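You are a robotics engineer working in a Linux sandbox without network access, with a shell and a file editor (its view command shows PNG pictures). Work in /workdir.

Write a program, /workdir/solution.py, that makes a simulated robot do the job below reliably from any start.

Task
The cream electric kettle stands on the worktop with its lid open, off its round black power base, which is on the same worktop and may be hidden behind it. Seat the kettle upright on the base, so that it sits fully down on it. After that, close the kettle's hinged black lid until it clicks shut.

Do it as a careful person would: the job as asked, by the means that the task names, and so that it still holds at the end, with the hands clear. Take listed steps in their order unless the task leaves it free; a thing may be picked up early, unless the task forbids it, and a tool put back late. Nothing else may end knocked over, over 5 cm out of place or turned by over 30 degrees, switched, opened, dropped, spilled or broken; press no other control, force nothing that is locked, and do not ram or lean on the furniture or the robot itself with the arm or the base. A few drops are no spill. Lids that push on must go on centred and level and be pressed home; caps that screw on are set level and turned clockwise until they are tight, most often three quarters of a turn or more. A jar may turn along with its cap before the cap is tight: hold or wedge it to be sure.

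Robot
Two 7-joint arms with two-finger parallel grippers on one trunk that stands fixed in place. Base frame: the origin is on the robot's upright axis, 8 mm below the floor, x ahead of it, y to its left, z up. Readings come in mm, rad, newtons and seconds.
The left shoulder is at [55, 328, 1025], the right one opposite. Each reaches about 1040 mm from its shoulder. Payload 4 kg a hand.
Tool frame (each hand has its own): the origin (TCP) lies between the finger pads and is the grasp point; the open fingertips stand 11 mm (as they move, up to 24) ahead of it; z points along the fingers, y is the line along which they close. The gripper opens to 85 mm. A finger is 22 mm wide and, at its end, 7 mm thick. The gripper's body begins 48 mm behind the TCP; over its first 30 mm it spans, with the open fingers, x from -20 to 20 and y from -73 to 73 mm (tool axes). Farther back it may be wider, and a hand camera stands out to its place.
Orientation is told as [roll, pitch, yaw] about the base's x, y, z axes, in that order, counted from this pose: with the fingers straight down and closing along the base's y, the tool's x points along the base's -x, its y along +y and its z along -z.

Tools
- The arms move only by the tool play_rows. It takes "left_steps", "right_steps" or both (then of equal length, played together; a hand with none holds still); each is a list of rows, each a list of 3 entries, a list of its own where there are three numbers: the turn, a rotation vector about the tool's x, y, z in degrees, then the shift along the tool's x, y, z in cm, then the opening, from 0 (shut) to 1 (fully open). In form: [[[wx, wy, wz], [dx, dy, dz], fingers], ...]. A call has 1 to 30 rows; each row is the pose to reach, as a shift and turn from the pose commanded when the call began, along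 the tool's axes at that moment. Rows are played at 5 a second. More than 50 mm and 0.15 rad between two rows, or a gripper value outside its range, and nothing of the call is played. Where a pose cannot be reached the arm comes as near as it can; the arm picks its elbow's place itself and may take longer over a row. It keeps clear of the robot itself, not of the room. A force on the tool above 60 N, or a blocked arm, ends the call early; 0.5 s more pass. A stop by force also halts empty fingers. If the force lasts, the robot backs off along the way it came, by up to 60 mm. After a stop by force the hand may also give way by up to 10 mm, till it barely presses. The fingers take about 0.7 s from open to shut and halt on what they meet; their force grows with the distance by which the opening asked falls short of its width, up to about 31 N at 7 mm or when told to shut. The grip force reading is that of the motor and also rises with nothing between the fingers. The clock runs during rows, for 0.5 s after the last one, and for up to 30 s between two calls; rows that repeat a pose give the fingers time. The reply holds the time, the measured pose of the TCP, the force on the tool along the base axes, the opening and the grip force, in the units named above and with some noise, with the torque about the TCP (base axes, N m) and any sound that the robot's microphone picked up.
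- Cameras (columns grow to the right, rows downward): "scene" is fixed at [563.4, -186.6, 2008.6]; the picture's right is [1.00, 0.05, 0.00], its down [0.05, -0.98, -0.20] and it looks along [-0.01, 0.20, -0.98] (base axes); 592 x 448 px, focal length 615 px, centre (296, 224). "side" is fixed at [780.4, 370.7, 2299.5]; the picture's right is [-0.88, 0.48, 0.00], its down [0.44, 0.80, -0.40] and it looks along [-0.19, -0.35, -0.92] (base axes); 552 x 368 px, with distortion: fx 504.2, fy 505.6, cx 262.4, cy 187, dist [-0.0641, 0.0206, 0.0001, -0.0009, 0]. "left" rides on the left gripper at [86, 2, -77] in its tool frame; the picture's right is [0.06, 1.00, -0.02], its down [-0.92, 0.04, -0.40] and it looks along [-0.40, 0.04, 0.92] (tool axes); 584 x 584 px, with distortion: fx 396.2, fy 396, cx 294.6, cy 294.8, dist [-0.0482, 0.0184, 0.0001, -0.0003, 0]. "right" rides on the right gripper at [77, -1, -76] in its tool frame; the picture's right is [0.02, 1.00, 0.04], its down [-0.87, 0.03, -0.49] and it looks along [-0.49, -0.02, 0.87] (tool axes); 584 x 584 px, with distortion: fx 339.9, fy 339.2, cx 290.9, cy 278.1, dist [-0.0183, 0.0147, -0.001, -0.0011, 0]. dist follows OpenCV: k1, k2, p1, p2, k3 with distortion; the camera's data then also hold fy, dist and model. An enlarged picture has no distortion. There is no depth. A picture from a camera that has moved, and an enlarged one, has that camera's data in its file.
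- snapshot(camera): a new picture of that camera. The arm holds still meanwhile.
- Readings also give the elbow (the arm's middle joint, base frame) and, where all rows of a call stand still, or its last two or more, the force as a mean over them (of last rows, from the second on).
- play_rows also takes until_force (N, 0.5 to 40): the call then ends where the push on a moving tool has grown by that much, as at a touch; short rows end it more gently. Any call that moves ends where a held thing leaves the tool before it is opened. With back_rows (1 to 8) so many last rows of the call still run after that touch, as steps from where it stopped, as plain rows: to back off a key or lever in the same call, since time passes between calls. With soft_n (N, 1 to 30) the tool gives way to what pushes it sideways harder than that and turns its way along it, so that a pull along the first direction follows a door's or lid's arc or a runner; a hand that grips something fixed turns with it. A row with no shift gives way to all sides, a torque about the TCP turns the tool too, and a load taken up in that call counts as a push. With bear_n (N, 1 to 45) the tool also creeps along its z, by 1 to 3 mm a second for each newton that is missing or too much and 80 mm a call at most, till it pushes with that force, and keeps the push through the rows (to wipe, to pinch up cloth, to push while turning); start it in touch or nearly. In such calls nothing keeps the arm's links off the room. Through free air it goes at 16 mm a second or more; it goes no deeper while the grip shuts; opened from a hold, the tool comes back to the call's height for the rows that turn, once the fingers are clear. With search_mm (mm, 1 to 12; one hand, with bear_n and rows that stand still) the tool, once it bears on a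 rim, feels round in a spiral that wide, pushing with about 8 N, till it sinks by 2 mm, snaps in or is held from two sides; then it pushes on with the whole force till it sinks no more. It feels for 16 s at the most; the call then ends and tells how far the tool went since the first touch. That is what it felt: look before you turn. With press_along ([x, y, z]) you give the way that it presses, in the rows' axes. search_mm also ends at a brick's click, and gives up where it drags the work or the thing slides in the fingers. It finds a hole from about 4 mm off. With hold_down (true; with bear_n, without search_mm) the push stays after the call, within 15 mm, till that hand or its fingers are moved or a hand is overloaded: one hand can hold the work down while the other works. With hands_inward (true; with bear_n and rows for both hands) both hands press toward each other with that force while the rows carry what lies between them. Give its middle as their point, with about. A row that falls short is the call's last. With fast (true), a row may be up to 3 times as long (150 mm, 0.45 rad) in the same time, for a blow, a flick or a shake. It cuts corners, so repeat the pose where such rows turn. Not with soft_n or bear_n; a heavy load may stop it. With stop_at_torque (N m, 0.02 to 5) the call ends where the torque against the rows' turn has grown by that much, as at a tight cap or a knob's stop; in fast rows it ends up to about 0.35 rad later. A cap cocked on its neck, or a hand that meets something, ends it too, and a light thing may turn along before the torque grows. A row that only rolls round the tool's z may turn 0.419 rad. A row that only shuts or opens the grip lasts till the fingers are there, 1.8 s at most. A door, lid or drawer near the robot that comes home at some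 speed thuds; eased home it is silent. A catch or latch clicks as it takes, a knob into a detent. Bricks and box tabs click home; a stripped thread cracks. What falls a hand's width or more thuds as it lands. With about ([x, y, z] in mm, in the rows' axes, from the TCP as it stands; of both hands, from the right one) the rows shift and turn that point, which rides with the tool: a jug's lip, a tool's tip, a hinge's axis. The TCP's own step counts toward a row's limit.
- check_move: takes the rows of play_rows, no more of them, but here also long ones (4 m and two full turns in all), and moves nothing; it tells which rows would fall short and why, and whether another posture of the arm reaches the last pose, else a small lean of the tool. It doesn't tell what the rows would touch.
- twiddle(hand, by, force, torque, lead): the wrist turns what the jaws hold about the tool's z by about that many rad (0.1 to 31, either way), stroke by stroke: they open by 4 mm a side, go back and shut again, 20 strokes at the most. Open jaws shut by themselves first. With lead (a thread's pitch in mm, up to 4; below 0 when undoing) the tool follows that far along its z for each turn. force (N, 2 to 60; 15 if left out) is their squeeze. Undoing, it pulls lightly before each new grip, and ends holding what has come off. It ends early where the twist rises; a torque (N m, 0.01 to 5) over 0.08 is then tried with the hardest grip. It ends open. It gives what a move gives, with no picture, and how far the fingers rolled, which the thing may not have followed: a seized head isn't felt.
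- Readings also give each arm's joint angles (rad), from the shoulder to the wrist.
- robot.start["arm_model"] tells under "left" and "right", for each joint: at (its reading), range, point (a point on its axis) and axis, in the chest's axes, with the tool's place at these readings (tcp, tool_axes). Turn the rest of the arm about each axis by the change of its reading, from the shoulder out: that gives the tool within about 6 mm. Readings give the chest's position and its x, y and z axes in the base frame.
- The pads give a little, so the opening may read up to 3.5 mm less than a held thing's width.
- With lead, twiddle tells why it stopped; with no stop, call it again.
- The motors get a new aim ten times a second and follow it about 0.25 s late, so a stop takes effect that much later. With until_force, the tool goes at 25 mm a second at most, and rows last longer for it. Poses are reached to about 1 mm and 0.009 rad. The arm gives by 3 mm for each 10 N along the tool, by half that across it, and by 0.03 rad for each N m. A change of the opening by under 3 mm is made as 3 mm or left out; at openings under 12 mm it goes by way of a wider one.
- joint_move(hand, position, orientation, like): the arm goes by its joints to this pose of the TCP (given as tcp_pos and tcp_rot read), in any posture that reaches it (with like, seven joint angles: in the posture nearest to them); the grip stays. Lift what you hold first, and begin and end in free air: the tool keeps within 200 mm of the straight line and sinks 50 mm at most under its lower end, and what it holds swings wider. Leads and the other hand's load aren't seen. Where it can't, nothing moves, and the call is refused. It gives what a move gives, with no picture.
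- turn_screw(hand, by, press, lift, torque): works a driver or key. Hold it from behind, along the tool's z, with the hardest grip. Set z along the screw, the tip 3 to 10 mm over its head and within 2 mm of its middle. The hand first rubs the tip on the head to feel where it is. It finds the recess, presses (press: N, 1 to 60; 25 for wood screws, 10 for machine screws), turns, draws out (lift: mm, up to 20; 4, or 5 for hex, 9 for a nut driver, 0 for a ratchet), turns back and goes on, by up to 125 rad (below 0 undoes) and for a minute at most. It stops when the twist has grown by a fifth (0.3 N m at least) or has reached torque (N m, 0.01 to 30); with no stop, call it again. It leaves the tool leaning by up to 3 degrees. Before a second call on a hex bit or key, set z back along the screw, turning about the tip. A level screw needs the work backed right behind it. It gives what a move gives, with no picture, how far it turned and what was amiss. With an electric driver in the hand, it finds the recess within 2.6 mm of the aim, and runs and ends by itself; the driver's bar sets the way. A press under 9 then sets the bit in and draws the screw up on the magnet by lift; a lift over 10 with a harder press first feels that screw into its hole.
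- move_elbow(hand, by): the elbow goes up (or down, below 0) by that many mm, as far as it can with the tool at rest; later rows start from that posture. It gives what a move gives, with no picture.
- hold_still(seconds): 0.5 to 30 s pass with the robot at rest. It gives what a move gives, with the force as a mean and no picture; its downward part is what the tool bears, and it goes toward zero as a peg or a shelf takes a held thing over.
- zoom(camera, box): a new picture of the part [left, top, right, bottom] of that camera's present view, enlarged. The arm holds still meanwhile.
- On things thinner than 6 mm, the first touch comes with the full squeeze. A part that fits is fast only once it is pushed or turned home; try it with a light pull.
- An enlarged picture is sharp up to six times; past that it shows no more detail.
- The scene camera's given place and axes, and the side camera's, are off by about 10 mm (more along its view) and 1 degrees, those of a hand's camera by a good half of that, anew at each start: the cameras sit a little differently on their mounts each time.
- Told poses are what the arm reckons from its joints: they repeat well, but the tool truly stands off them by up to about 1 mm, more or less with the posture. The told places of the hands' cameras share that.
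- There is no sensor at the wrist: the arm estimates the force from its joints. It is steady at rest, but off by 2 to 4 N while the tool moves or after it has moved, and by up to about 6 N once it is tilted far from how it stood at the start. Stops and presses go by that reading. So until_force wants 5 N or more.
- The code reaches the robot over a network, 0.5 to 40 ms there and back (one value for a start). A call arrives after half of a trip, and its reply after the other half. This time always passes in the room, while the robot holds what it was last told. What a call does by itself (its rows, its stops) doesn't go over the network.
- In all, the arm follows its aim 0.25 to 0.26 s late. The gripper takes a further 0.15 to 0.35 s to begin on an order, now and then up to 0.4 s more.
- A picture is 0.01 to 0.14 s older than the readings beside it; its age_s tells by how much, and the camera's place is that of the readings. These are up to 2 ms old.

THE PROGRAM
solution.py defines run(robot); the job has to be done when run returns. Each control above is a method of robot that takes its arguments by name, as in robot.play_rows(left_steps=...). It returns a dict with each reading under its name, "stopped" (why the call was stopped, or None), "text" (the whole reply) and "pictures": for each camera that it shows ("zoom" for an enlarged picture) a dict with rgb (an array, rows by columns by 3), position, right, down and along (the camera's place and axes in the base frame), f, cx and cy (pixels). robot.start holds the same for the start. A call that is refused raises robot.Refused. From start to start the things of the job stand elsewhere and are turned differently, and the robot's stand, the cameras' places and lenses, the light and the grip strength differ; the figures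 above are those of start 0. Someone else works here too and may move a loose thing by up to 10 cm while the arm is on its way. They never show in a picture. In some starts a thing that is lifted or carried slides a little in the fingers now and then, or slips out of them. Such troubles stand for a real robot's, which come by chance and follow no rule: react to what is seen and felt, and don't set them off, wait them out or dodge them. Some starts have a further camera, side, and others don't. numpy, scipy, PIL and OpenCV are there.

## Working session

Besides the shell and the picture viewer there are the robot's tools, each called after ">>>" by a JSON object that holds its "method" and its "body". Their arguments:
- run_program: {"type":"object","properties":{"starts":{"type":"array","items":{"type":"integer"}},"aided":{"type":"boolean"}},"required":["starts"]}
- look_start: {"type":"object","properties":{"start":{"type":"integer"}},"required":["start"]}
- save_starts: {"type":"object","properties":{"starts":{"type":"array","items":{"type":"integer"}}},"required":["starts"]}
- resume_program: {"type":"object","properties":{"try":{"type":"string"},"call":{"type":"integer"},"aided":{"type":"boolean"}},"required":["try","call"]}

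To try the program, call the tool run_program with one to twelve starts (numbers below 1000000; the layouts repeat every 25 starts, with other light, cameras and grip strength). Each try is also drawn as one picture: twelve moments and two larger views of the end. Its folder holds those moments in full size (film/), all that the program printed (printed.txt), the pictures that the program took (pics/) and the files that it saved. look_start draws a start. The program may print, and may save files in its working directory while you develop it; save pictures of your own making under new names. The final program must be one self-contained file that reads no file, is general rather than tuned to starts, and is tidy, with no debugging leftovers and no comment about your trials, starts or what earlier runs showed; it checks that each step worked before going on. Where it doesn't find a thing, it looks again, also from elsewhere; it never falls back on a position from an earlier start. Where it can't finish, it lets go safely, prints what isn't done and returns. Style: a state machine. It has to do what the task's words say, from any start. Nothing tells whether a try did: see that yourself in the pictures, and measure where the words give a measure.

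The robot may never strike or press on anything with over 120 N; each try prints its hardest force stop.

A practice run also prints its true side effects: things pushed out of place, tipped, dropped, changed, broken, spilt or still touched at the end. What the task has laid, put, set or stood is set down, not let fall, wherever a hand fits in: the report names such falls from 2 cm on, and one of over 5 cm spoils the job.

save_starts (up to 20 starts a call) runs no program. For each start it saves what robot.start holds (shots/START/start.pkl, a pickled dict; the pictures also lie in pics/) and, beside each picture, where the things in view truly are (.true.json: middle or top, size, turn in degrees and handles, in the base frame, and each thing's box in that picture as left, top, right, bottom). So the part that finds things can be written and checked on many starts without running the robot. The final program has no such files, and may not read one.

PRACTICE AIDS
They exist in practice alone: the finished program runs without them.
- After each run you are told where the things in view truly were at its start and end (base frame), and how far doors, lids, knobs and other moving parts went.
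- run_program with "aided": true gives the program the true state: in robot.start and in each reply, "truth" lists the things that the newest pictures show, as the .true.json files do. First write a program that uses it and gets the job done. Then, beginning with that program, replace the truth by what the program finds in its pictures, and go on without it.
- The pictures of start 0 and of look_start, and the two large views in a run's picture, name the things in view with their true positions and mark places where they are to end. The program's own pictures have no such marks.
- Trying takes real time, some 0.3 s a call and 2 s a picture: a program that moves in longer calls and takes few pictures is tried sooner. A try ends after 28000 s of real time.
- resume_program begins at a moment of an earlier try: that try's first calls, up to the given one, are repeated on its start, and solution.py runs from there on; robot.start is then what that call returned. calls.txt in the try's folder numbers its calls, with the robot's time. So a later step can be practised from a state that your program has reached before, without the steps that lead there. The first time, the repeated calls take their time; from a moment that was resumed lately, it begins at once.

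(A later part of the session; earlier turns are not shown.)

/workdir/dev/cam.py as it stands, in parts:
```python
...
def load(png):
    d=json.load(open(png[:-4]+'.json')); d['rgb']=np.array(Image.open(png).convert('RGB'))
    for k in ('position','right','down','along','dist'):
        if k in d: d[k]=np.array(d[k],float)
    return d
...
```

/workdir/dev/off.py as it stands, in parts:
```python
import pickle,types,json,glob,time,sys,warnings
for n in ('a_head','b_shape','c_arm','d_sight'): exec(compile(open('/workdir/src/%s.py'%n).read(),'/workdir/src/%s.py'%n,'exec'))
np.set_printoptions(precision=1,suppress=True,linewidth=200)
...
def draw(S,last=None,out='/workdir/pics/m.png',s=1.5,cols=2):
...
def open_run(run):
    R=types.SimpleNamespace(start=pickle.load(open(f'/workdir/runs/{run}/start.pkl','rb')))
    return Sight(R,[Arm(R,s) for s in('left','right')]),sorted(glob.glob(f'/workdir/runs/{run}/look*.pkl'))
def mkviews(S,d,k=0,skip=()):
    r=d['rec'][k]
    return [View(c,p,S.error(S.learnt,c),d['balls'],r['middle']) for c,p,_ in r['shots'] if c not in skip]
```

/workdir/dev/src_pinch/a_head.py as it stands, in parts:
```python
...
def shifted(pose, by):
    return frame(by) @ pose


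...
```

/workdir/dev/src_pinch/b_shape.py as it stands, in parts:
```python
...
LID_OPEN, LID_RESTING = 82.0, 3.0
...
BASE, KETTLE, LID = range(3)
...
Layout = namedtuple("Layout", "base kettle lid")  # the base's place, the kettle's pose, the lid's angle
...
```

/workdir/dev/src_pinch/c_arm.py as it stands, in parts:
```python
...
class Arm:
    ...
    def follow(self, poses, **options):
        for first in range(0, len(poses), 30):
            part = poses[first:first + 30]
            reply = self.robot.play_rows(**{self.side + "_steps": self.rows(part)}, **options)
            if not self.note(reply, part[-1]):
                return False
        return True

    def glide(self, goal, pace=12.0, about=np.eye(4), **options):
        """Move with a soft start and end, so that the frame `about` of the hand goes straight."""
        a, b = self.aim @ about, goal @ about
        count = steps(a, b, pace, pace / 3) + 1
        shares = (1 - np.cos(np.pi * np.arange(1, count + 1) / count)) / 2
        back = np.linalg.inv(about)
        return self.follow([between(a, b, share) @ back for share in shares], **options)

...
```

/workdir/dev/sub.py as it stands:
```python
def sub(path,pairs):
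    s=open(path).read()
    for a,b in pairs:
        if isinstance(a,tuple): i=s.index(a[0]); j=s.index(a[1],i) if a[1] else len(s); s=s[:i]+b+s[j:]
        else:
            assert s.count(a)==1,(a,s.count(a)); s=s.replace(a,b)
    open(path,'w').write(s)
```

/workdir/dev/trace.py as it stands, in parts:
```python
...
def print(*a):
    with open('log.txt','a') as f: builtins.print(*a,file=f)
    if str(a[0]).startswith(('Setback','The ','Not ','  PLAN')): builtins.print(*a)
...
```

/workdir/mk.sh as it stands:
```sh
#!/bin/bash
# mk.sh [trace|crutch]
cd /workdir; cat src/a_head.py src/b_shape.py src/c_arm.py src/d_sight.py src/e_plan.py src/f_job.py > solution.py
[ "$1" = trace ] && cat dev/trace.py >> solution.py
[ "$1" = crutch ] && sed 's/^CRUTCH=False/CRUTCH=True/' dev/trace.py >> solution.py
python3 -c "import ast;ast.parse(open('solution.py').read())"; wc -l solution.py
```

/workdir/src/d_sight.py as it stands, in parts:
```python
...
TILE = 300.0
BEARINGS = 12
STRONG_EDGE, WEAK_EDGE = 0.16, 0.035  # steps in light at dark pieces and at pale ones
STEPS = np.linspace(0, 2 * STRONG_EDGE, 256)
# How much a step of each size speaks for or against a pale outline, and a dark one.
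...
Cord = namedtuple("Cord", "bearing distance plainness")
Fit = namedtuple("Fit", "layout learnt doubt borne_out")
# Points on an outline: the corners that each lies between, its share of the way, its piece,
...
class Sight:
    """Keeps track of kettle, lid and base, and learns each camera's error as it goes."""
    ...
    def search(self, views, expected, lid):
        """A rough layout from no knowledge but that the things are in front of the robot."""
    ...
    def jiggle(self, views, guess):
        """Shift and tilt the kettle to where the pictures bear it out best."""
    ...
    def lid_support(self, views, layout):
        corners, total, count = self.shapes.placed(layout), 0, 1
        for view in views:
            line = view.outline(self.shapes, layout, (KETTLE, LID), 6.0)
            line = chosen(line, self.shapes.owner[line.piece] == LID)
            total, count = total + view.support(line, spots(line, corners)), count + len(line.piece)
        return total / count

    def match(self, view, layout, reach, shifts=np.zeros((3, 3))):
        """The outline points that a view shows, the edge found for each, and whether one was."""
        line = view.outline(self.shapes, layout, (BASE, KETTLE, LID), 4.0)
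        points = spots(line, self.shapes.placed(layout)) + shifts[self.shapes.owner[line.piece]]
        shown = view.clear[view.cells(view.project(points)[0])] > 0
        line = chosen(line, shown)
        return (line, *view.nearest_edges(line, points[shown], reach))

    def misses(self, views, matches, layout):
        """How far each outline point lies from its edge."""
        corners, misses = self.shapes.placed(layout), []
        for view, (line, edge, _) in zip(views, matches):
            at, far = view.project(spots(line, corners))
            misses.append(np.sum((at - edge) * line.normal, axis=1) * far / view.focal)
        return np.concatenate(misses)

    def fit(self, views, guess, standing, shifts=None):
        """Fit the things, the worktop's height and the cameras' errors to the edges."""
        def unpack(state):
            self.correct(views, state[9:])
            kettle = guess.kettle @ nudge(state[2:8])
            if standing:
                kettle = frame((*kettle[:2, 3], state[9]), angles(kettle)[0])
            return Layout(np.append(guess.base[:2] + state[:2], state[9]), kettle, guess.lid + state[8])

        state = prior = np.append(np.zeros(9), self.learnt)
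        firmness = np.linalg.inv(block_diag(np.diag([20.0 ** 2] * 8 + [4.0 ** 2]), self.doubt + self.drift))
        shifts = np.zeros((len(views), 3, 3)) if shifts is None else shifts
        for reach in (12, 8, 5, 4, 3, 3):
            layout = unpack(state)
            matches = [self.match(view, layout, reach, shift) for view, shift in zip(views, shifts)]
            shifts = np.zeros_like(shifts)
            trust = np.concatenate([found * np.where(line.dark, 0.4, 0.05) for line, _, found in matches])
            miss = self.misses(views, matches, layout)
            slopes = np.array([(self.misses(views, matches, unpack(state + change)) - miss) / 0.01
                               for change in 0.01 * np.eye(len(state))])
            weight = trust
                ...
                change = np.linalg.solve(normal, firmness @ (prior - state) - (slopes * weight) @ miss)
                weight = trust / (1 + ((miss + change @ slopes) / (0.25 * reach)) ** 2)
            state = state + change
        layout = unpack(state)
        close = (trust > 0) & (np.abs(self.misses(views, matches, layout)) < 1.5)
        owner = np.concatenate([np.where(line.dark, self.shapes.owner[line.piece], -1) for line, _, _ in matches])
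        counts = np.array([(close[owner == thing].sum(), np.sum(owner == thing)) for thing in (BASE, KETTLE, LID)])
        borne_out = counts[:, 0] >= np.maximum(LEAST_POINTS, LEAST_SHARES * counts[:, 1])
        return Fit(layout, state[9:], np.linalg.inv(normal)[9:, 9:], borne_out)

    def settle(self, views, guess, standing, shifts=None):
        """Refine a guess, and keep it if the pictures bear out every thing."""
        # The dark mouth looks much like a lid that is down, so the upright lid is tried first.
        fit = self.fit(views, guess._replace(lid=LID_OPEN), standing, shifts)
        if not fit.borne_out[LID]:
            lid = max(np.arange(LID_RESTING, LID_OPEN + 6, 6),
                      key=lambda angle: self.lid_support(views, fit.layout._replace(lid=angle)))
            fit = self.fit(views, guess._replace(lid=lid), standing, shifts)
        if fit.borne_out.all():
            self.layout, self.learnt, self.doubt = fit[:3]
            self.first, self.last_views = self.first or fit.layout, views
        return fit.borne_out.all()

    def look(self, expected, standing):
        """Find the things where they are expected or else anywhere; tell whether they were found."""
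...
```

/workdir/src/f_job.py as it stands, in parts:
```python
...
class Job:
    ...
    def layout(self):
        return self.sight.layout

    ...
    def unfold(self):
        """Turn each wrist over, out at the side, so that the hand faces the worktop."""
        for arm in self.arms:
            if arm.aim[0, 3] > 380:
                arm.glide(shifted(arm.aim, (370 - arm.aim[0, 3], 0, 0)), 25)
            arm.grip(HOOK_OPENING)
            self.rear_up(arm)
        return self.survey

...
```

```bash
cd /workdir && export OMP_NUM_THREADS=1 && cat > /tmp/e.py <<'EOF'
exec(open('dev/sub.py').read())
sub('src/f_job.py',[
("                arm.glide(shifted(arm.aim, (370 - arm.aim[0, 3], 0, 0)), 25)\n",
 "                arm.follow([shifted(arm.aim, (x, 0, 0)) for x in np.linspace(0, 370 - arm.aim[0, 3], 10)])\n")])
EOF
python3 /tmp/e.py; ./mk.sh trace; cat > dev/leans.sh <<'EOF'
for r in "$@"; do echo -n "$r: "; sed -n '/^LIFT/,/^RELEASE/p' /workdir/runs/$r/log.txt | grep -oE 'lean [0-9.]+|^RELEASE|False|x2| w [0-9.]+ [0-9.]+' | sed 's/lean //; s/RELEASE/|/' | awk '/^ w/{g=$3; next}{printf "%s ",$0}END{print " grip",g}'; done
EOF
bash dev/leans.sh $(ls runs | grep -E '^01[125]'); grep -c False runs/015*/log.txt; rm -rf runs/00[2-9]*/pics runs/01[0-3]*/pics
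```

```text
1309 solution.py
011_start0:  grip 
011_start1:  grip 
011_start3:  grip 
011_start5:  grip 
011_start6:  grip 
011_start9:  grip 
012_start10: 2.6 1.0 0.4 0.5 0.3 0.4 |  grip 38.1
012_start11: 2.5 0.7 0.4 0.4 0.1 0.2 0.2 |  grip 39.5
012_start12: 0.5 2.7 0.4 0.2 0.0 0.1 |  grip 20.7
012_start13: 0.6 0.4 0.7 7.9 1.1 0.4 1.4 | 1.6 3.4 0.3 1.6 | 1.8 1.2 4.0 0.5 0.9 | 2.9 0.2 0.7 0.2 2.0 | 2.5 1.4 0.9 4.0 0.7 0.2 0.8 | 3.0 0.7 0.9 0.2 2.0 | 2.3 1.3 1.2 0.7 2.0 | 2.8 2.0 0.7 1.2 0.2 1.8 | 1.8 1.3 0.8 0.6 2.0 | x2 1.9 1.0 0.7 1.4 | 3.1 1.9 1.6 2.3 2.9 4.8 x2 3.7 x2 0.3 x2 0.4 x2 1.4 | 2.9 0.9 0.8 0.4 1.9 | 3.2 0.9 1.0 0.4 2.0 | 3.2 1.5 1.1 0.4 1.8 | 3.0 2.0 0.6 1.6 0.3 1.9 | 2.9 1.5 1.1  grip 0.1
012_start6: 4.2 0.3 1.1 0.2 0.2 0.3 0.2 |  grip 21.4
012_start7: 1.3 0.4 0.2 0.5 0.3 0.3 |  grip 28.4
012_start8: 0.7 0.4 0.6 0.3 0.2 0.1 |  grip 20.2
012_start9: 0.5 0.7 1.0 0.5 | 0.4 0.6 0.6 0.1 0.4 0.0 |  grip 25.8
015_start25: 3.1 4.6 0.1 0.1 0.4 0.2 2.7 0.1 0.2 |  grip 38.2
015_start26: False x2 3.1 1.8 0.1 4.1 0.2 1.3 3.6 0.2 0.2 0.2 |  grip 40.5
015_start27: 0.3 0.8 1.1 1.3 1.0 0.5 0.2 0.3 |  grip 27.5
015_start28: 0.3 1.7 0.4 0.2 | 2.2 0.3 1.1 0.1 | 0.9 0.8 1.3 0.3 1.3 0.3 0.2 |  grip 32.6
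015_start29: 0.8 0.5 0.1 0.2 0.1 |  grip 29.1
015_start30: 0.5 0.3 0.0 0.0 0.5 0.1 |  grip 30.8
015_start31:  grip 
015_start32: 0.8 0.7 0.4 0.3 0.4 0.2 0.4 |  grip 20.7
015_start33: 1.0 0.3 0.4 0.2 0.2 |  grip 28.4
015_start34:  grip 
015_start35: 1.8 0.6 0.3 0.6 0.3 0.3 |  grip 34.6
015_start38: 1.4 0.4 1.4 3.5  grip 33.6
runs/015_start25/log.txt:0
runs/015_start26/log.txt:1
runs/015_start27/log.txt:0
runs/015_start28/log.txt:0
runs/015_start29/log.txt:0
runs/015_start30/log.txt:0
runs/015_start31/log.txt:0
runs/015_start32/log.txt:0
runs/015_start33/log.txt:0
runs/015_start34/log.txt:0
runs/015_start35/log.txt:0
runs/015_start38/log.txt:0sed: can't read /workdir/runs/011_start0/log.txt: No such file or directory
sed: can't read /workdir/runs/011_start1/log.txt: No such file or directory
sed: can't read /workdir/runs/011_start3/log.txt: No such file or directory
sed: can't read /workdir/runs/011_start5/log.txt: No such file or directory
sed: can't read /workdir/runs/011_start6/log.txt: No such file or directory
sed: can't read /workdir/runs/011_start9/log.txt: No such file or directory
```

>>> {"method": "run_program", "body": {"starts": [31,34,38,36,37,51,52,53,59,63], "aided": true}}

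```text
start 31: the program ran to its end; ended at 239 s after 167 calls; force stops 0; side effects: none; picture: runs/016_start31/film.png
truly, at the start (base frame, mm): kettle middle [593.0, 49.0, 1010.0], turned -155.0 degrees; kettle base top [869.0, 56.0, 929.0], turned 4.0 degrees; kettle lid middle [574.0, 40.0, 1168.0], turned to 82.0 degrees (shut 0.0, open 82.0); towel warmer door middle [729.0, -365.0, 1111.0], turned to 0.0 degrees (shut 0.0, open 110.0); sponge middle [605.0, 230.0, 928.0]; kettle switch middle [531.0, 127.0, 934.0], turned to 0.0 degrees (shut 0.0, open 14.0); dish cloth middle [885.0, -353.0, 1253.0], its own corners [[741.0, -227.0, 1253.0], [758.0, -487.0, 1253.0], [1020.0, -474.0, 1253.0], [1004.0, -214.0, 1255.0]], 100% lying open; top right counter drawer middle [749.0, -390.0, 790.0], slid to 0.0 (shut 0.0, open 475.0)
truly, at the end (base frame, mm): kettle middle [841.0, 44.0, 1026.0], turned -156.0 degrees; kettle base top [869.0, 56.0, 929.0], turned 4.0 degrees; kettle lid middle [867.0, 55.0, 1127.0], turned to -0.0 degrees (shut 0.0, open 82.0); towel warmer door middle [729.0, -365.0, 1111.0], turned to 0.0 degrees (shut 0.0, open 110.0); sponge middle [605.0, 230.0, 928.0]
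truly, parts that move: kettle lid turns from 0 (shut) to 82 (open) degrees: 82 at the start, -0 to 82 on the way, -0 at the end; towel warmer door turns from 0 (shut) to 110 (open) degrees: 0 at the start, 0 to 0 on the way, 0 at the end; kettle switch turns from 0 (shut) to 14 (open) degrees: 0 at the start, 0 to 0 on the way, 0 at the end; top right counter drawer slides from 0 (shut) to 475 (open) mm: 0 at the start, 0 to 0 on the way, 0 at the end; soap dispenser pump slides from 0 (shut) to 13 (open) mm: -0 at the start, -0 to -0 on the way, -0 at the end
  PLAN cord 12 51 0.11
  PLAN 28.8 left offset -94 from [621.8  63.2 911.7] -155 to [869.7  56.6 927.9] -156 swing 0 1.6s
The kettle is seated on its base.
The lid is shut.

start 34: the program ran to its end; ended at 330 s after 228 calls; force stops 0; side effects: none; picture: runs/016_start34/film.png
truly, at the start (base frame, mm): kettle middle [678.0, -47.0, 1018.0], turned -10.0 degrees; kettle base top [911.0, -56.0, 936.0], turned -79.0 degrees; kettle lid middle [700.0, -50.0, 1176.0], turned to 82.0 degrees (shut 0.0, open 82.0); sponge middle [561.0, 149.0, 936.0]; towel warmer door middle [711.0, -463.0, 1119.0], turned to 0.0 degrees (shut 0.0, open 110.0); kettle switch middle [686.0, -146.0, 942.0], turned to 0.0 degrees (shut 0.0, open 14.0)
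truly, at the end (base frame, mm): kettle middle [890.0, -32.0, 1034.0], turned 132.0 degrees; kettle base top [911.0, -56.0, 936.0], turned -79.0 degrees; kettle lid middle [909.0, -53.0, 1135.0], turned to -0.0 degrees (shut 0.0, open 82.0); towel warmer door middle [711.0, -463.0, 1119.0], turned to 0.0 degrees (shut 0.0, open 110.0); sponge middle [561.0, 149.0, 936.0]
truly, parts that move: kettle lid turns from 0 (shut) to 82 (open) degrees: 82 at the start, -0 to 82 on the way, -0 at the end; towel warmer door turns from 0 (shut) to 110 (open) degrees: 0 at the start, 0 to 0 on the way, 0 at the end; kettle switch turns from 0 (shut) to 14 (open) degrees: 0 at the start, 0 to 0 on the way, 0 at the end; soap dispenser pump slides from 0 (shut) to 14 (open) mm: -0 at the start, -0 to -0 on the way, -0 at the end
  PLAN cord 276 66 0.20
  PLAN 7.6 left offset 110 from [647.2 -41.8 919.8] -10 to [649.7 -43.5 919.8] 90 swing 0 2.8s
  PLAN 36.3 right offset 70 from [651.7 -43.2 919.5] 91 to [911.2 -56.1 935.9] 132 swing 30 2.2s
The kettle is seated on its base.
The lid is shut.

start 38: the program ran to its end; ended at 271 s after 207 calls; force stops 0; side effects: none; picture: runs/016_start38/film.png
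truly, at the start (base frame, mm): kettle middle [651.0, 84.0, 1017.0], turned 1.0 degrees; kettle base top [891.0, 67.0, 936.0], turned -172.0 degrees; kettle lid middle [673.0, 85.0, 1176.0], turned to 82.0 degrees (shut 0.0, open 82.0); sponge middle [523.0, 265.0, 936.0]; towel warmer door middle [694.0, -361.0, 1118.0], turned to 0.0 degrees (shut 0.0, open 110.0); towel warmer switch middle [701.0, -510.0, 953.0], turned to -7.0 degrees (shut -7.0, open 7.0)
truly, at the end (base frame, mm): kettle middle [883.0, 106.0, 1033.0], turned 105.0 degrees; kettle base top [890.0, 77.0, 936.0], turned -180.0 degrees; kettle lid middle [890.0, 79.0, 1134.0], turned to -0.0 degrees (shut 0.0, open 82.0); towel warmer door middle [694.0, -361.0, 1118.0], turned to 0.0 degrees (shut 0.0, open 110.0); sponge middle [523.0, 265.0, 936.0]; dish cloth middle [850.0, -354.0, 1260.0], its own corners [[710.0, -224.0, 1261.0], [719.0, -484.0, 1261.0], [981.0, -479.0, 1260.0], [973.0, -219.0, 1262.0]], 100% lying open
truly, parts that move: kettle lid turns from 0 (shut) to 82 (open) degrees: 82 at the start, -0 to 82 on the way, -0 at the end; towel warmer door turns from 0 (shut) to 110 (open) degrees: 0 at the start, 0 to 0 on the way, 0 at the end; towel warmer switch turns from -7 (shut) to 7 (open) degrees: -7 at the start, -7 to -7 on the way, -7 at the end; tap spout turns from 0 (shut) to 60 (open) degrees: 0 at the start, 0 to 0 on the way, 0 at the end; kettle switch turns from 0 (shut) to 14 (open) degrees: -0 at the start, -0 to -0 on the way, 0 at the end; soap dispenser pump slides from 0 (shut) to 13 (open) mm: -0 at the start, -0 to -0 on the way, -0 at the end; tap lever turns from 0 (shut) to 40 (open) degrees: 0 at the start, 0 to 0 on the way, 0 at the end
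  PLAN cord 120 33 0.57
  PLAN 23.7 left offset 94 from [619.4  84.2 919.1] 1 to [890.8  67.4 935.3] 105 swing 45 2.1s
The kettle is seated on its base.
The lid is shut.

start 36: the program ran to its end; ended at 248 s after 158 calls; force stops 0; side effects: none; picture: runs/016_start36/film.png
truly, at the start (base frame, mm): kettle middle [574.0, 3.0, 1011.0], turned -151.0 degrees; kettle base top [853.0, -27.0, 929.0], turned -2.0 degrees; kettle lid middle [555.0, -8.0, 1169.0], turned to 82.0 degrees (shut 0.0, open 82.0); towel warmer door middle [669.0, -431.0, 1112.0], turned to 0.0 degrees (shut 0.0, open 110.0); sponge middle [566.0, 188.0, 929.0]; kettle switch middle [507.0, 76.0, 935.0], turned to 0.0 degrees (shut 0.0, open 14.0)
truly, at the end (base frame, mm): kettle middle [827.0, -43.0, 1027.0], turned -147.0 degrees; kettle base top [853.0, -27.0, 929.0], turned -2.0 degrees; kettle lid middle [851.0, -28.0, 1127.0], turned to -0.0 degrees (shut 0.0, open 82.0); towel warmer door middle [669.0, -431.0, 1112.0], turned to 0.0 degrees (shut 0.0, open 110.0); sponge middle [566.0, 188.0, 929.0]; dish cloth middle [825.0, -436.0, 1253.0], its own corners [[696.0, -296.0, 1254.0], [684.0, -556.0, 1254.0], [947.0, -570.0, 1254.0], [958.0, -311.0, 1256.0]], 100% lying open
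truly, parts that move: kettle lid turns from 0 (shut) to 82 (open) degrees: 82 at the start, -0 to 82 on the way, -0 at the end; towel warmer door turns from 0 (shut) to 110 (open) degrees: 0 at the start, 0 to 0 on the way, 0 at the end; kettle switch turns from 0 (shut) to 14 (open) degrees: 0 at the start, 0 to 0 on the way, 0 at the end; tap spout turns from 0 (shut) to 60 (open) degrees: 0 at the start, 0 to 0 on the way, 0 at the end; towel warmer switch turns from -7 (shut) to 7 (open) degrees: -7 at the start, -7 to -7 on the way, -7 at the end; soap dispenser pump slides from 0 (shut) to 12 (open) mm: -0 at the start, -0 to -0 on the way, -0 at the end
  PLAN cord 20 42 0.11
  PLAN 28.4 left offset -94 from [602.2  17.1 912.3] -152 to [853.5 -28.1 928.5] -147 swing 0 1.6s
The kettle is seated on its base.
The lid is shut.

start 37: the program ran to its end; ended at 260 s after 181 calls; force stops 0; side effects: none; picture: runs/016_start37/film.png
truly, at the start (base frame, mm): kettle middle [625.0, 57.0, 1000.0], turned 165.0 degrees; kettle base top [914.0, 51.0, 919.0], turned 56.0 degrees; kettle lid middle [604.0, 62.0, 1159.0], turned to 82.0 degrees (shut 0.0, open 82.0); sponge middle [548.0, 289.0, 919.0]; towel warmer door middle [702.0, -372.0, 1102.0], turned to 0.0 degrees (shut 0.0, open 110.0); kettle switch middle [627.0, 157.0, 925.0], turned to -0.0 degrees (shut 0.0, open 14.0); towel warmer switch middle [705.0, -521.0, 937.0], turned to -7.0 degrees (shut -7.0, open 7.0)
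truly, at the end (base frame, mm): kettle middle [882.0, 48.0, 1016.0], turned -174.0 degrees; kettle base top [914.0, 51.0, 919.0], turned 56.0 degrees; kettle lid middle [910.0, 50.0, 1117.0], turned to -0.0 degrees (shut 0.0, open 82.0); towel warmer door middle [702.0, -372.0, 1102.0], turned to 0.0 degrees (shut 0.0, open 110.0); sponge middle [548.0, 289.0, 919.0]; dish cloth middle [859.0, -369.0, 1243.0], its own corners [[723.0, -235.0, 1244.0], [724.0, -496.0, 1244.0], [987.0, -498.0, 1244.0], [986.0, -238.0, 1245.0]], 100% lying open
truly, parts that move: kettle lid turns from 0 (shut) to 82 (open) degrees: 82 at the start, -0 to 82 on the way, -0 at the end; towel warmer door turns from 0 (shut) to 110 (open) degrees: 0 at the start, 0 to 0 on the way, 0 at the end; kettle switch turns from 0 (shut) to 14 (open) degrees: -0 at the start, -0 to -0 on the way, 0 at the end; towel warmer switch turns from -7 (shut) to 7 (open) degrees: -7 at the start, -7 to -7 on the way, -7 at the end; soap dispenser pump slides from 0 (shut) to 13 (open) mm: -0 at the start, -0 to -0 on the way, -0 at the end
  PLAN cord 20 48 0.16
  PLAN 38.6 left offset -70 from [657.1  47.1 901.8] 165 to [916.   48.3 918. ] -174 swing -30 2.0s
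  PLAN 38.6 left offset -70 from [620.9 -28.4 902. ] 162 to [915.9  47.7 918.2] -174 swing -30 2.2s
The kettle is seated on its base.
The lid is shut.

start 51: the program ran to its end; ended at 256 s after 166 calls; force stops 0; side effects: none; picture: runs/016_start51/film.png
truly, at the start (base frame, mm): kettle middle [575.0, -102.0, 1016.0], turned -10.0 degrees; kettle base top [828.0, -154.0, 935.0], turned -7.0 degrees; kettle lid middle [597.0, -105.0, 1174.0], turned to 82.0 degrees (shut 0.0, open 82.0); kettle switch middle [581.0, -201.0, 940.0], turned to 0.0 degrees (shut 0.0, open 14.0); towel warmer door middle [610.0, -541.0, 1117.0], turned to 0.0 degrees (shut 0.0, open 110.0); sponge middle [577.0, 108.0, 934.0]
truly, at the end (base frame, mm): kettle middle [820.0, -124.0, 1032.0], turned 104.0 degrees; kettle base top [828.0, -154.0, 935.0], turned -7.0 degrees; kettle lid middle [826.0, -151.0, 1133.0], turned to -0.0 degrees (shut 0.0, open 82.0); towel warmer door middle [610.0, -541.0, 1117.0], turned to 0.0 degrees (shut 0.0, open 110.0); sponge middle [577.0, 108.0, 934.0]; dish cloth middle [766.0, -559.0, 1259.0], its own corners [[649.0, -408.0, 1259.0], [616.0, -666.0, 1259.0], [876.0, -703.0, 1259.0], [909.0, -445.0, 1261.0]], 100% lying open
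truly, parts that move: kettle lid turns from 0 (shut) to 82 (open) degrees: 82 at the start, -0 to 82 on the way, -0 at the end; kettle switch turns from 0 (shut) to 14 (open) degrees: 0 at the start, 0 to 0 on the way, 0 at the end; towel warmer door turns from 0 (shut) to 110 (open) degrees: 0 at the start, 0 to 0 on the way, 0 at the end; tap spout turns from 0 (shut) to 60 (open) degrees: 0 at the start, 0 to 0 on the way, 0 at the end; soap dispenser pump slides from 0 (shut) to 13 (open) mm: -0 at the start, -0 to -0 on the way, -0 at the end
  PLAN cord 284 66 0.19
  PLAN 22.8 left offset 94 from [543.6 -94.3 917.4] -10 to [ 828.6 -151.7  933.6] 105 swing 60 1.8s
The kettle is seated on its base.
The lid is shut.

start 52: the program ran to its end; ended at 246 s after 170 calls; force stops 0; side effects: none; picture: runs/016_start52/film.png
truly, at the start (base frame, mm): kettle middle [649.0, 4.0, 1012.0], turned 9.0 degrees; kettle base top [943.0, 23.0, 930.0], turned -59.0 degrees; kettle lid middle [671.0, 7.0, 1170.0], turned to 82.0 degrees (shut 0.0, open 82.0); sponge middle [517.0, 217.0, 930.0]; towel warmer door middle [704.0, -411.0, 1113.0], turned to 0.0 degrees (shut 0.0, open 110.0); kettle switch middle [687.0, -88.0, 936.0], turned to -0.0 degrees (shut 0.0, open 14.0)
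truly, at the end (base frame, mm): kettle middle [935.0, 53.0, 1028.0], turned 105.0 degrees; kettle base top [943.0, 23.0, 930.0], turned -59.0 degrees; kettle lid middle [942.0, 26.0, 1128.0], turned to -0.0 degrees (shut 0.0, open 82.0); towel warmer door middle [704.0, -411.0, 1113.0], turned to 0.0 degrees (shut 0.0, open 110.0); sponge middle [517.0, 217.0, 930.0]
truly, parts that move: kettle lid turns from 0 (shut) to 82 (open) degrees: 82 at the start, -0 to 82 on the way, -0 at the end; towel warmer door turns from 0 (shut) to 110 (open) degrees: 0 at the start, 0 to 0 on the way, 0 at the end; kettle switch turns from 0 (shut) to 14 (open) degrees: -0 at the start, -0 to -0 on the way, 0 at the end; tap spout turns from 0 (shut) to 60 (open) degrees: 0 at the start, 0 to 0 on the way, 0 at the end; soap dispenser pump slides from 0 (shut) to 12 (open) mm: -0 at the start, -0 to -0 on the way, -0 at the end; tap lever turns from 0 (shut) to 40 (open) degrees: 0 at the start, 0 to 0 on the way, 0 at the end
  PLAN cord 308 57 0.27
  PLAN 26.9 left offset 82 from [618.   -1.4 912.1] 8 to [943.2  22.4 928.3] 105 swing 45 2.3s
The kettle is seated on its base.
The lid is shut.

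start 53: the program ran to its end; ended at 347 s after 245 calls; force stops 0; side effects: none; picture: runs/016_start53/film.png
truly, at the start (base frame, mm): kettle middle [672.0, -66.0, 998.0], turned -5.0 degrees; kettle base top [978.0, -108.0, 917.0], turned 71.0 degrees; kettle lid middle [693.0, -67.0, 1157.0], turned to 82.0 degrees (shut 0.0, open 82.0); towel warmer door middle [658.0, -477.0, 1099.0], turned to 0.0 degrees (shut 0.0, open 110.0); sponge middle [622.0, 172.0, 917.0]; kettle switch middle [687.0, -164.0, 922.0], turned to -0.0 degrees (shut 0.0, open 14.0); towel warmer switch middle [642.0, -625.0, 934.0], turned to -7.0 degrees (shut -7.0, open 7.0)
truly, at the end (base frame, mm): kettle middle [961.0, -82.0, 1014.0], turned 123.0 degrees; kettle base top [978.0, -108.0, 917.0], turned 71.0 degrees; kettle lid middle [976.0, -106.0, 1115.0], turned to -0.0 degrees (shut 0.0, open 82.0); towel warmer door middle [658.0, -477.0, 1099.0], turned to 0.0 degrees (shut 0.0, open 110.0); sponge middle [622.0, 172.0, 917.0]; dish cloth middle [814.0, -495.0, 1241.0], its own corners [[696.0, -344.0, 1242.0], [664.0, -603.0, 1242.0], [924.0, -639.0, 1241.0], [957.0, -381.0, 1243.0]], 100% lying open
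truly, parts that move: kettle lid turns from 0 (shut) to 82 (open) degrees: 82 at the start, -0 to 82 on the way, -0 at the end; towel warmer door turns from 0 (shut) to 110 (open) degrees: 0 at the start, 0 to 0 on the way, 0 at the end; kettle switch turns from 0 (shut) to 14 (open) degrees: -0 at the start, -0 to -0 on the way, 0 at the end; towel warmer switch turns from -7 (shut) to 7 (open) degrees: -7 at the start, -7 to -7 on the way, -7 at the end; soap dispenser pump slides from 0 (shut) to 13 (open) mm: -0 at the start, -0 to -0 on the way, -0 at the end
  PLAN cord 352 51 0.13
  PLAN 12.9 left offset 104 from [639.8 -62.9 900.2] -5 to [641.  -66.6 900.2] 75 swing 0 1.9s
  PLAN 29.2 right offset 70 from [641.4 -67.5 900.1] 75 to [ 978.1 -107.9  916.4] 123 swing -60 1.8s
The kettle is seated on its base.
The lid is shut.

start 59: the program ran to its end; ended at 325 s after 228 calls; force stops 0; side effects: none; picture: runs/016_start59/film.png
truly, at the start (base frame, mm): kettle middle [678.0, -47.0, 1018.0], turned -10.0 degrees; kettle base top [911.0, -56.0, 936.0], turned -79.0 degrees; kettle lid middle [700.0, -50.0, 1176.0], turned to 82.0 degrees (shut 0.0, open 82.0); sponge middle [561.0, 149.0, 936.0]; towel warmer door middle [711.0, -463.0, 1119.0], turned to 0.0 degrees (shut 0.0, open 110.0); kettle switch middle [686.0, -146.0, 942.0], turned to 0.0 degrees (shut 0.0, open 14.0)
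truly, at the end (base frame, mm): kettle middle [890.0, -33.0, 1034.0], turned 132.0 degrees; kettle base top [911.0, -56.0, 936.0], turned -79.0 degrees; kettle lid middle [909.0, -54.0, 1135.0], turned to -0.0 degrees (shut 0.0, open 82.0); towel warmer door middle [711.0, -463.0, 1119.0], turned to 0.0 degrees (shut 0.0, open 110.0); sponge middle [561.0, 149.0, 936.0]
truly, parts that move: kettle lid turns from 0 (shut) to 82 (open) degrees: 82 at the start, -0 to 82 on the way, -0 at the end; towel warmer door turns from 0 (shut) to 110 (open) degrees: 0 at the start, 0 to 0 on the way, 0 at the end; kettle switch turns from 0 (shut) to 14 (open) degrees: 0 at the start, 0 to 0 on the way, 0 at the end; tap spout turns from 0 (shut) to 60 (open) degrees: 0 at the start, 0 to 0 on the way, 0 at the end; soap dispenser pump slides from 0 (shut) to 14 (open) mm: -0 at the start, -0 to -0 on the way, -0 at the end
  PLAN cord 356 42 0.16
  PLAN 7.6 left offset 110 from [647.4 -40.9 919.4] -9 to [653.5 -42.8 919.4] 90 swing 0 2.5s
  PLAN 36.3 right offset 70 from [654.7 -42.9 919.3] 91 to [911.6 -55.2 935.5] 132 swing 30 2.3s
The kettle is seated on its base.
The lid is shut.

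start 63: the program ran to its end; ended at 269 s after 195 calls; force stops 0; side effects: none; picture: runs/016_start63/film.png
truly, at the start (base frame, mm): kettle middle [651.0, 84.0, 1017.0], turned 1.0 degrees; kettle base top [891.0, 67.0, 936.0], turned -172.0 degrees; kettle lid middle [673.0, 85.0, 1176.0], turned to 82.0 degrees (shut 0.0, open 82.0); sponge middle [523.0, 265.0, 936.0]; towel warmer door middle [694.0, -361.0, 1118.0], turned to 0.0 degrees (shut 0.0, open 110.0); towel warmer switch middle [701.0, -510.0, 953.0], turned to -7.0 degrees (shut -7.0, open 7.0)
truly, at the end (base frame, mm): kettle middle [883.0, 110.0, 1033.0], turned 105.0 degrees; kettle base top [890.0, 79.0, 936.0], turned 179.0 degrees; kettle lid middle [890.0, 83.0, 1134.0], turned to -0.0 degrees (shut 0.0, open 82.0); towel warmer door middle [694.0, -361.0, 1118.0], turned to 0.0 degrees (shut 0.0, open 110.0); sponge middle [523.0, 265.0, 936.0]; dish cloth middle [850.0, -354.0, 1260.0], its own corners [[710.0, -224.0, 1261.0], [719.0, -484.0, 1261.0], [981.0, -479.0, 1260.0], [973.0, -219.0, 1262.0]], 100% lying open
truly, parts that move: kettle lid turns from 0 (shut) to 82 (open) degrees: 82 at the start, -0 to 82 on the way, -0 at the end; towel warmer door turns from 0 (shut) to 110 (open) degrees: 0 at the start, 0 to 0 on the way, 0 at the end; towel warmer switch turns from -7 (shut) to 7 (open) degrees: -7 at the start, -7 to -7 on the way, -7 at the end; tap spout turns from 0 (shut) to 60 (open) degrees: 0 at the start, 0 to 0 on the way, 0 at the end; kettle switch turns from 0 (shut) to 14 (open) degrees: -0 at the start, -0 to -0 on the way, 0 at the end; soap dispenser pump slides from 0 (shut) to 13 (open) mm: -0 at the start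, -0 to -0 on the way, -0 at the end; tap lever turns from 0 (shut) to 40 (open) degrees: 0 at the start, 0 to 0 on the way, 0 at the end
  PLAN cord 112 39 0.46
  PLAN 24.6 left offset 94 from [619.5  84.1 919.9] 1 to [891.2  67.1 936.1] 105 swing 30 2.3s
The kettle is seated on its base.
The lid is shut.
```

```bash
cd /workdir && export OMP_NUM_THREADS=1; grep -B4 -A4 False runs/015_start26/log.txt | cut -c1-210; cat > dev/margins.py <<'EOF'
import re,glob,sys,numpy as np
rows=[]
for f in sum([glob.glob('/workdir/runs/%s*/log.txt'%p) for p in sys.argv[1:]],[]):
    st=''
    for l in open(f):
        if l[0]!=' ': st=l.strip()
        m=re.search(r'look (\d+) (\w+) x(\d) (\[.*?\)\])',l)
        if m:
            q=np.array(eval(m[4])); rows.append((f.split('/')[-2],st,m[1],m[2],m[3],q))
print(len(rows),'looks',sum(r[4]=='2' for r in rows),'with search')
for k,n in enumerate(('base','kettle','lid')):
    print(n,'least share',[(r[0],r[1],r[2],tuple(r[5][k].tolist())) for r in sorted(rows,key=lambda r:r[5][k,0]/max(r[5][k,1],1))[:6]])
    print(n,'least count',[(r[0],r[1],r[2],tuple(r[5][k].tolist())) for r in sorted(rows,key=lambda r:r[5][k,0])[:6]])
EOF
python3 dev/margins.py 014 015 016
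```

```text
    play left 161.8 [630.3, -107.8, 1096.5] F [-2.8, -1.0, 2.7] w 39.2 0.0 [ 0.2  1.  -0.   1.1  1.6 -1.5 -2.8]    
    play left 163.5 [630.9, -107.7, 1097.5] F [-1.4, -1.5, 4.5] w 29.3 40.4 [ 0.2  1.  -0.   1.1  1.6 -1.5 -2.8]    
LIFT
    play left 164.9 [631.0, -107.1, 1105.0] F [-1.4, -1.6, -1.8] w 29.5 40.1 [ 0.2  1.  -0.   1.1  1.6 -1.5 -2.8]    
  look 7 False x2 [(320, 366), (238, 436), (56, 77)] 13.1s ERR base [-0.5 -1.   0.2] ket [ 5.4 -2.8 -0.9] yaw 0.4 lean 3.1/2 lid 81.1/81.8 byaw -97.0 [ 828. -154.]
  look 8 True x1 [(352, 387), (239, 323), (56, 76)] 0.6s ERR base [-0.7 -0.9  0.3] ket [ 1.9 -0.5 -0.9] yaw 0.5 lean 1.8/2 lid 81.4/81.8 byaw -97.0 [ 828. -154.]
    play left 183.1 [637.0, -107.0, 1108.1] F [0.3, -3.7, -1.9] w 29.3 41.2 [ 0.2  1.  -0.   1.1  1.6 -1.5 -2.9]    
  look 9 True x1 [(339, 378), (237, 328), (61, 75)] 0.6s ERR base [-0.6 -0.9  0.3] ket [-1.4  0.4 -0.6] yaw 0.4 lean 0.1/0 lid 81.6/81.8 byaw -97.0 [ 828. -154.]
CARRY
569 looks 5 with search
base least share [('016_start37', 'CARRY', '14', (125, 268)), ('016_start52', 'CARRY', '12', (92, 178)), ('016_start53', 'CARRY', '22', (109, 203)), ('016_start52', 'LOWER', '14', (125, 196)), ('015_start27', 'CARRY', '12', (104, 163)), ('016_start52', 'CARRY', '13', (128, 197))]
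base least count [('016_start52', 'CARRY', '12', (92, 178)), ('016_start63', 'CLEAR_CORD', '14', (92, 107)), ('014_start13', 'CARRY', '10', (95, 124)), ('016_start63', 'CLEAR_CORD', '13', (98, 110)), ('015_start27', 'CARRY', '13', (100, 132)), ('015_start27', 'LOWER', '15', (100, 142))]
kettle least share [('015_start26', 'LIFT', '7', (238, 436)), ('015_start27', 'GRASP', '7', (171, 288)), ('015_start27', 'LIFT', '8', (169, 280)), ('015_start27', 'APPROACH', '4', (200, 331)), ('016_start51', 'SURVEY', '0', (400, 659)), ('016_start53', 'LOWER', '10', (192, 311))]
kettle least count [('015_start27', 'LIFT', '8', (169, 280)), ('015_start27', 'GRASP', '7', (171, 288)), ('015_start27', 'CARRY', '11', (174, 260)), ('015_start27', 'CARRY', '10', (187, 284)), ('015_start27', 'CARRY', '9', (191, 292)), ('016_start53', 'LOWER', '10', (192, 311))]
lid least share [('016_start37', 'LIFT', '10', (75, 186)), ('015_start25', 'LIFT', '10', (86, 174)), ('015_start25', 'LIFT', '11', (92, 172)), ('015_start27', 'PRESS_LID', '22', (38, 69)), ('015_start25', 'CARRY', '13', (108, 188)), ('015_start25', 'GRASP', '9', (96, 162))]
lid least count [('015_start27', 'PRESS_LID', '23', (36, 58)), ('015_start27', 'PRESS_LID', '22', (38, 69)), ('016_start52', 'PRESS_LID', '22', (48, 54)), ('016_start52', 'PRESS_LID', '21', (50, 80)), ('014_start13', 'PRESS_LID', '26', (51, 77)), ('015_start26', 'PRESS_LID', '24', (52, 54))]
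```

```bash
cd /workdir && export OMP_NUM_THREADS=1; cat > dev/t_show.py <<'EOF'
exec(open('/workdir/dev/off.py').read())
_m=Sight.match
ims=[]
for arg in sys.argv[1:]:
    run,n=arg.split(':'); n=int(n)
    S,files=open_run(run)
    for i in sorted(set([0,1,2,max(n-1,0),n])):
        d=pickle.load(open(files[i],'rb')); k=iter(range(len(d['rec'])))
        S.views=lambda region: mkviews(S,d,min(next(k,9),len(d['rec'])-1))
        if i<n: S.look(d['expected'] and Layout(*d['expected']),d['standing'])
    V=mkviews(S,d); E=Layout(*d['expected']); f=S.fit(V,S.jiggle(V,E),d['standing'])
    draw(S,(V,[S.match(v,f.layout,3) for v in V],f.layout),s=0.68,cols=4); ims.append(cv2.imread('/workdir/pics/m.png'))
w=max(i.shape[1] for i in ims)
cv2.imwrite('/workdir/pics/m.png',np.vstack([np.pad(i,((0,0),(0,w-i.shape[1]),(0,0))) for i in ims]))
EOF
python3 dev/t_show.py 016_start37:14 016_start37:10 015_start26:7
```

```text
(no output)
```

View /workdir/pics/m.png

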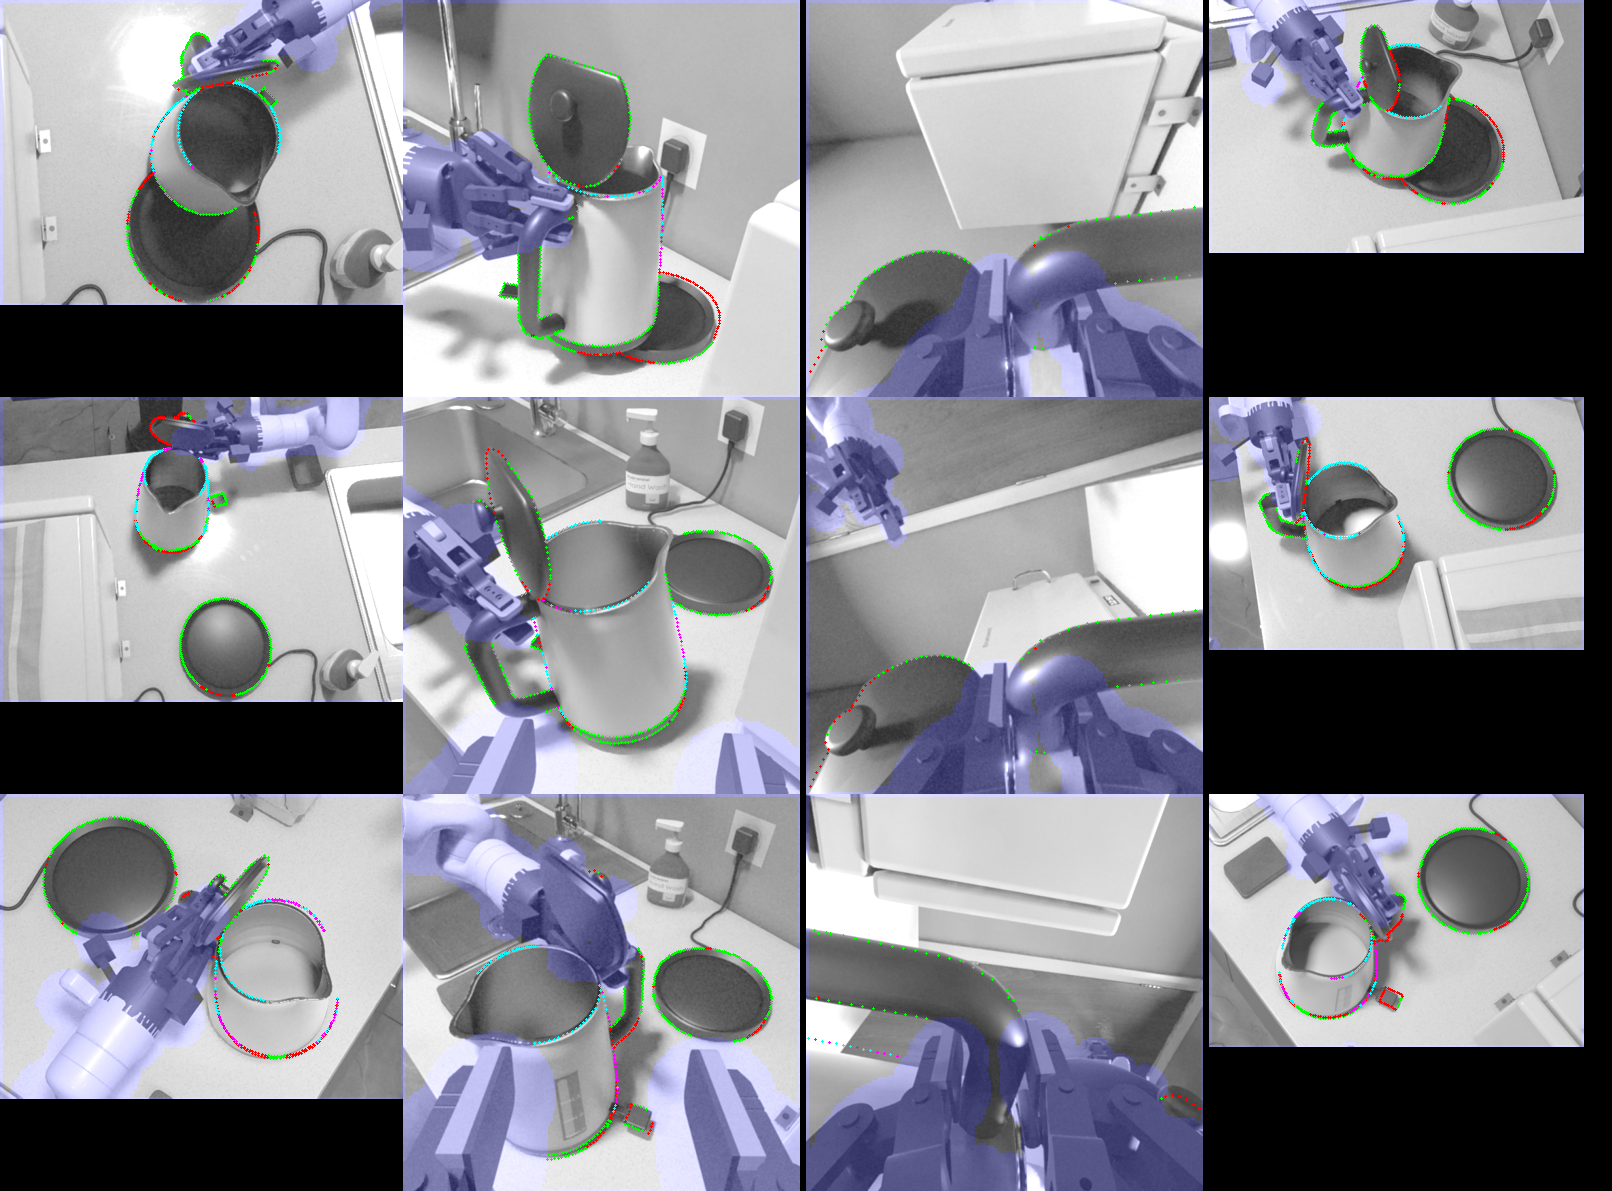

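```bash
cd /workdir && export OMP_NUM_THREADS=1; cp -r src dev/src_016; cat > dev/t_replay.py <<'EOF'
# t_replay.py SRC OUT runs...
import sys
exec(open('/workdir/dev/off.py').read().replace('/workdir/src/','/workdir/%s/'%sys.argv[1]))
_match,_fit=Sight.match,Sight.fit
def match(s,*a):
    m=_match(s,*a); s.ms.append(m); return m
def fit(s,views,*a):
    s.ms=[]; f=_fit(s,views,*a); M=s.ms[-len(views):]
    close=np.concatenate([m[2] for m in M])&(abs(s.misses(views,M,f.layout))<1.5); o=np.concatenate([np.where(m[0].dark,s.shapes.owner[m[0].piece],-1) for m in M])
    s.q[id(f.layout)]=(f.layout,[(int(close[o==k].sum()),int((o==k).sum())) for k in range(3)]); return f
Sight.match,Sight.fit=match,fit
out=[]
for run in sys.argv[3:]:
    skip=('side',) if run.endswith('-') else (); S,files=open_run(run.rstrip('-'))
    for i,f in enumerate(files):
        d=pickle.load(open(f,'rb')); k=iter(range(len(d['rec']))); S.q={}
        S.views=lambda region: mkviews(S,d,min(next(k,9),len(d['rec'])-1),skip)
        E=d['expected'] and S.layout and Layout(*d['expected'])._replace(base=S.layout.base)
        t=time.process_time(); ok=S.look(E,d['standing'])
        out.append((run,i,ok,S.q[id(S.layout)][1] if ok else None,S.layout and tuple(S.layout),d['truth'],time.process_time()-t))
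pickle.dump(out,open('/tmp/%s.pkl'%sys.argv[2],'wb'))
EOF
cat > dev/t_rsum.py <<'EOF'
import sys,pickle,numpy as np
np.set_printoptions(precision=2,suppress=True,linewidth=200)
for n in sys.argv[1:]:
    R=pickle.load(open('/tmp/%s.pkl'%n,'rb')); print(n,len(R),'failed',[r[:2] for r in R if not r[2]],'median s',np.median([r[6] for r in R]),'searches',sum(r[6]>4 for r in R))
    G=[r for r in R if r[2] and r[1]>1]; q=np.array([r[3] for r in G]); sh=q[...,0]/q[...,1]
    for k in range(3): print('  shares',np.sort(sh[:,k])[:8],np.median(sh[:,k]).round(3))
    G=[r for r in G if r[5]]
    e=np.array([r[4][0]-r[5][0] for r in G]); run=np.array([r[0] for r in G])
    for x in set(run): e[run==x]-=np.median(e[run==x],0)
    d=np.hypot(e[:,0],e[:,1]); print('  base',[(G[i][0][4:],G[i][1],round(float(d[i]),1)) for i in np.argsort(-d)[:6]])
    d=np.array([r[4][2]-r[5][2] for r in G]); print('  lid',[(G[i][0][4:],G[i][1],round(float(d[i]),1)) for i in np.argsort(-abs(d))[:6]])
EOF
cat > /tmp/e.py <<'EOF'
exec(open('dev/sub.py').read())
sub('src/d_sight.py',[
('"layout learnt doubt borne_out")','"layout learnt doubt borne_out score")'),
("BEARINGS = 12\n","BEARINGS = 12\nREACHES = (4, 4, 3, 3, 3), (12, 8, 5, 4, 3, 3)  # how far edges are sought in each round of two fits\n"),
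("    def fit(self, views, guess, standing, shifts=None):","    def fit(self, views, guess, standing, shifts, reaches):"),
("        for reach in (12, 8, 5, 4, 3, 3):","        for reach in reaches:"),
("[9:, 9:], borne_out)","[9:, 9:], borne_out, np.sum(counts @ (1, -0.5)))"),
('''        # The dark mouth looks much like a lid that is down, so the upright lid is tried first.
        fit = self.fit(views, guess._replace(lid=LID_OPEN), standing, shifts)
        if not fit.borne_out[LID]:
            lid = max(np.arange(LID_RESTING, LID_OPEN + 6, 6),
                      key=lambda angle: self.lid_support(views, fit.layout._replace(lid=angle)))
            fit = self.fit(views, guess._replace(lid=lid), standing, shifts)
''','''        def best_fit(lid):
            fits = [self.fit(views, guess._replace(lid=lid), standing, shifts, reaches) for reaches in REACHES]
            return max(fits, key=lambda fit: fit.score)

        # The dark mouth looks much like a lid that is down, so the upright lid is tried first.
        fit = best_fit(LID_OPEN)
        if not fit.borne_out[LID]:
            fit = best_fit(max(np.arange(LID_RESTING, LID_OPEN + 6, 6),
                               key=lambda angle: self.lid_support(views, fit.layout._replace(lid=angle))))
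'''),
])
EOF
python3 /tmp/e.py
R="015_start25 015_start26 015_start27 015_start32 016_start37 016_start37- 016_start52 016_start53 016_start53- 016_start51- 016_start63- 016_start34- 015_start26- 015_start25-"
python3 dev/t_replay.py dev/src_016 old $R & python3 dev/t_replay.py src new $R; wait; python3 dev/t_rsum.py old new
```

```text
old 387 failed [('015_start26', 7)] median s 0.4434525809999741 searches 20
  shares [0.47 0.52 0.53 0.54 0.64 0.64 0.65 0.65] 0.86
  shares [0.59 0.6  0.6  0.6  0.62 0.63 0.64 0.65] 0.872
  shares [0.4  0.46 0.46 0.47 0.49 0.55 0.55 0.57] 0.828
  base [('start37-', 14, 9.5), ('start37', 14, 8.1), ('start27', 12, 5.0), ('start53', 22, 3.1), ('start27', 24, 1.5), ('start27', 19, 1.5)]
  lid [('start53-', 7, -1.8), ('start34-', 22, 1.5), ('start34-', 28, 1.3), ('start34-', 23, 1.3), ('start53-', 8, -1.3), ('start34-', 26, 1.2)]
new 387 failed [('015_start26', 7)] median s 0.5820510069999898 searches 20
  shares [0.52 0.64 0.65 0.65 0.66 0.66 0.68 0.69] 0.86
  shares [0.6  0.6  0.6  0.6  0.62 0.62 0.64 0.65] 0.872
  shares [0.4  0.46 0.47 0.47 0.5  0.54 0.54 0.57] 0.83
  base [('start27', 19, 1.5), ('start51-', 7, 1.5), ('start27', 24, 1.4), ('start51-', 8, 1.4), ('start51-', 3, 1.3), ('start51-', 6, 1.3)]
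  lid [('start53-', 7, -1.8), ('start34-', 22, 1.5), ('start34-', 28, 1.3), ('start53-', 8, -1.3), ('start34-', 23, 1.3), ('start34-', 26, 1.2)]
```

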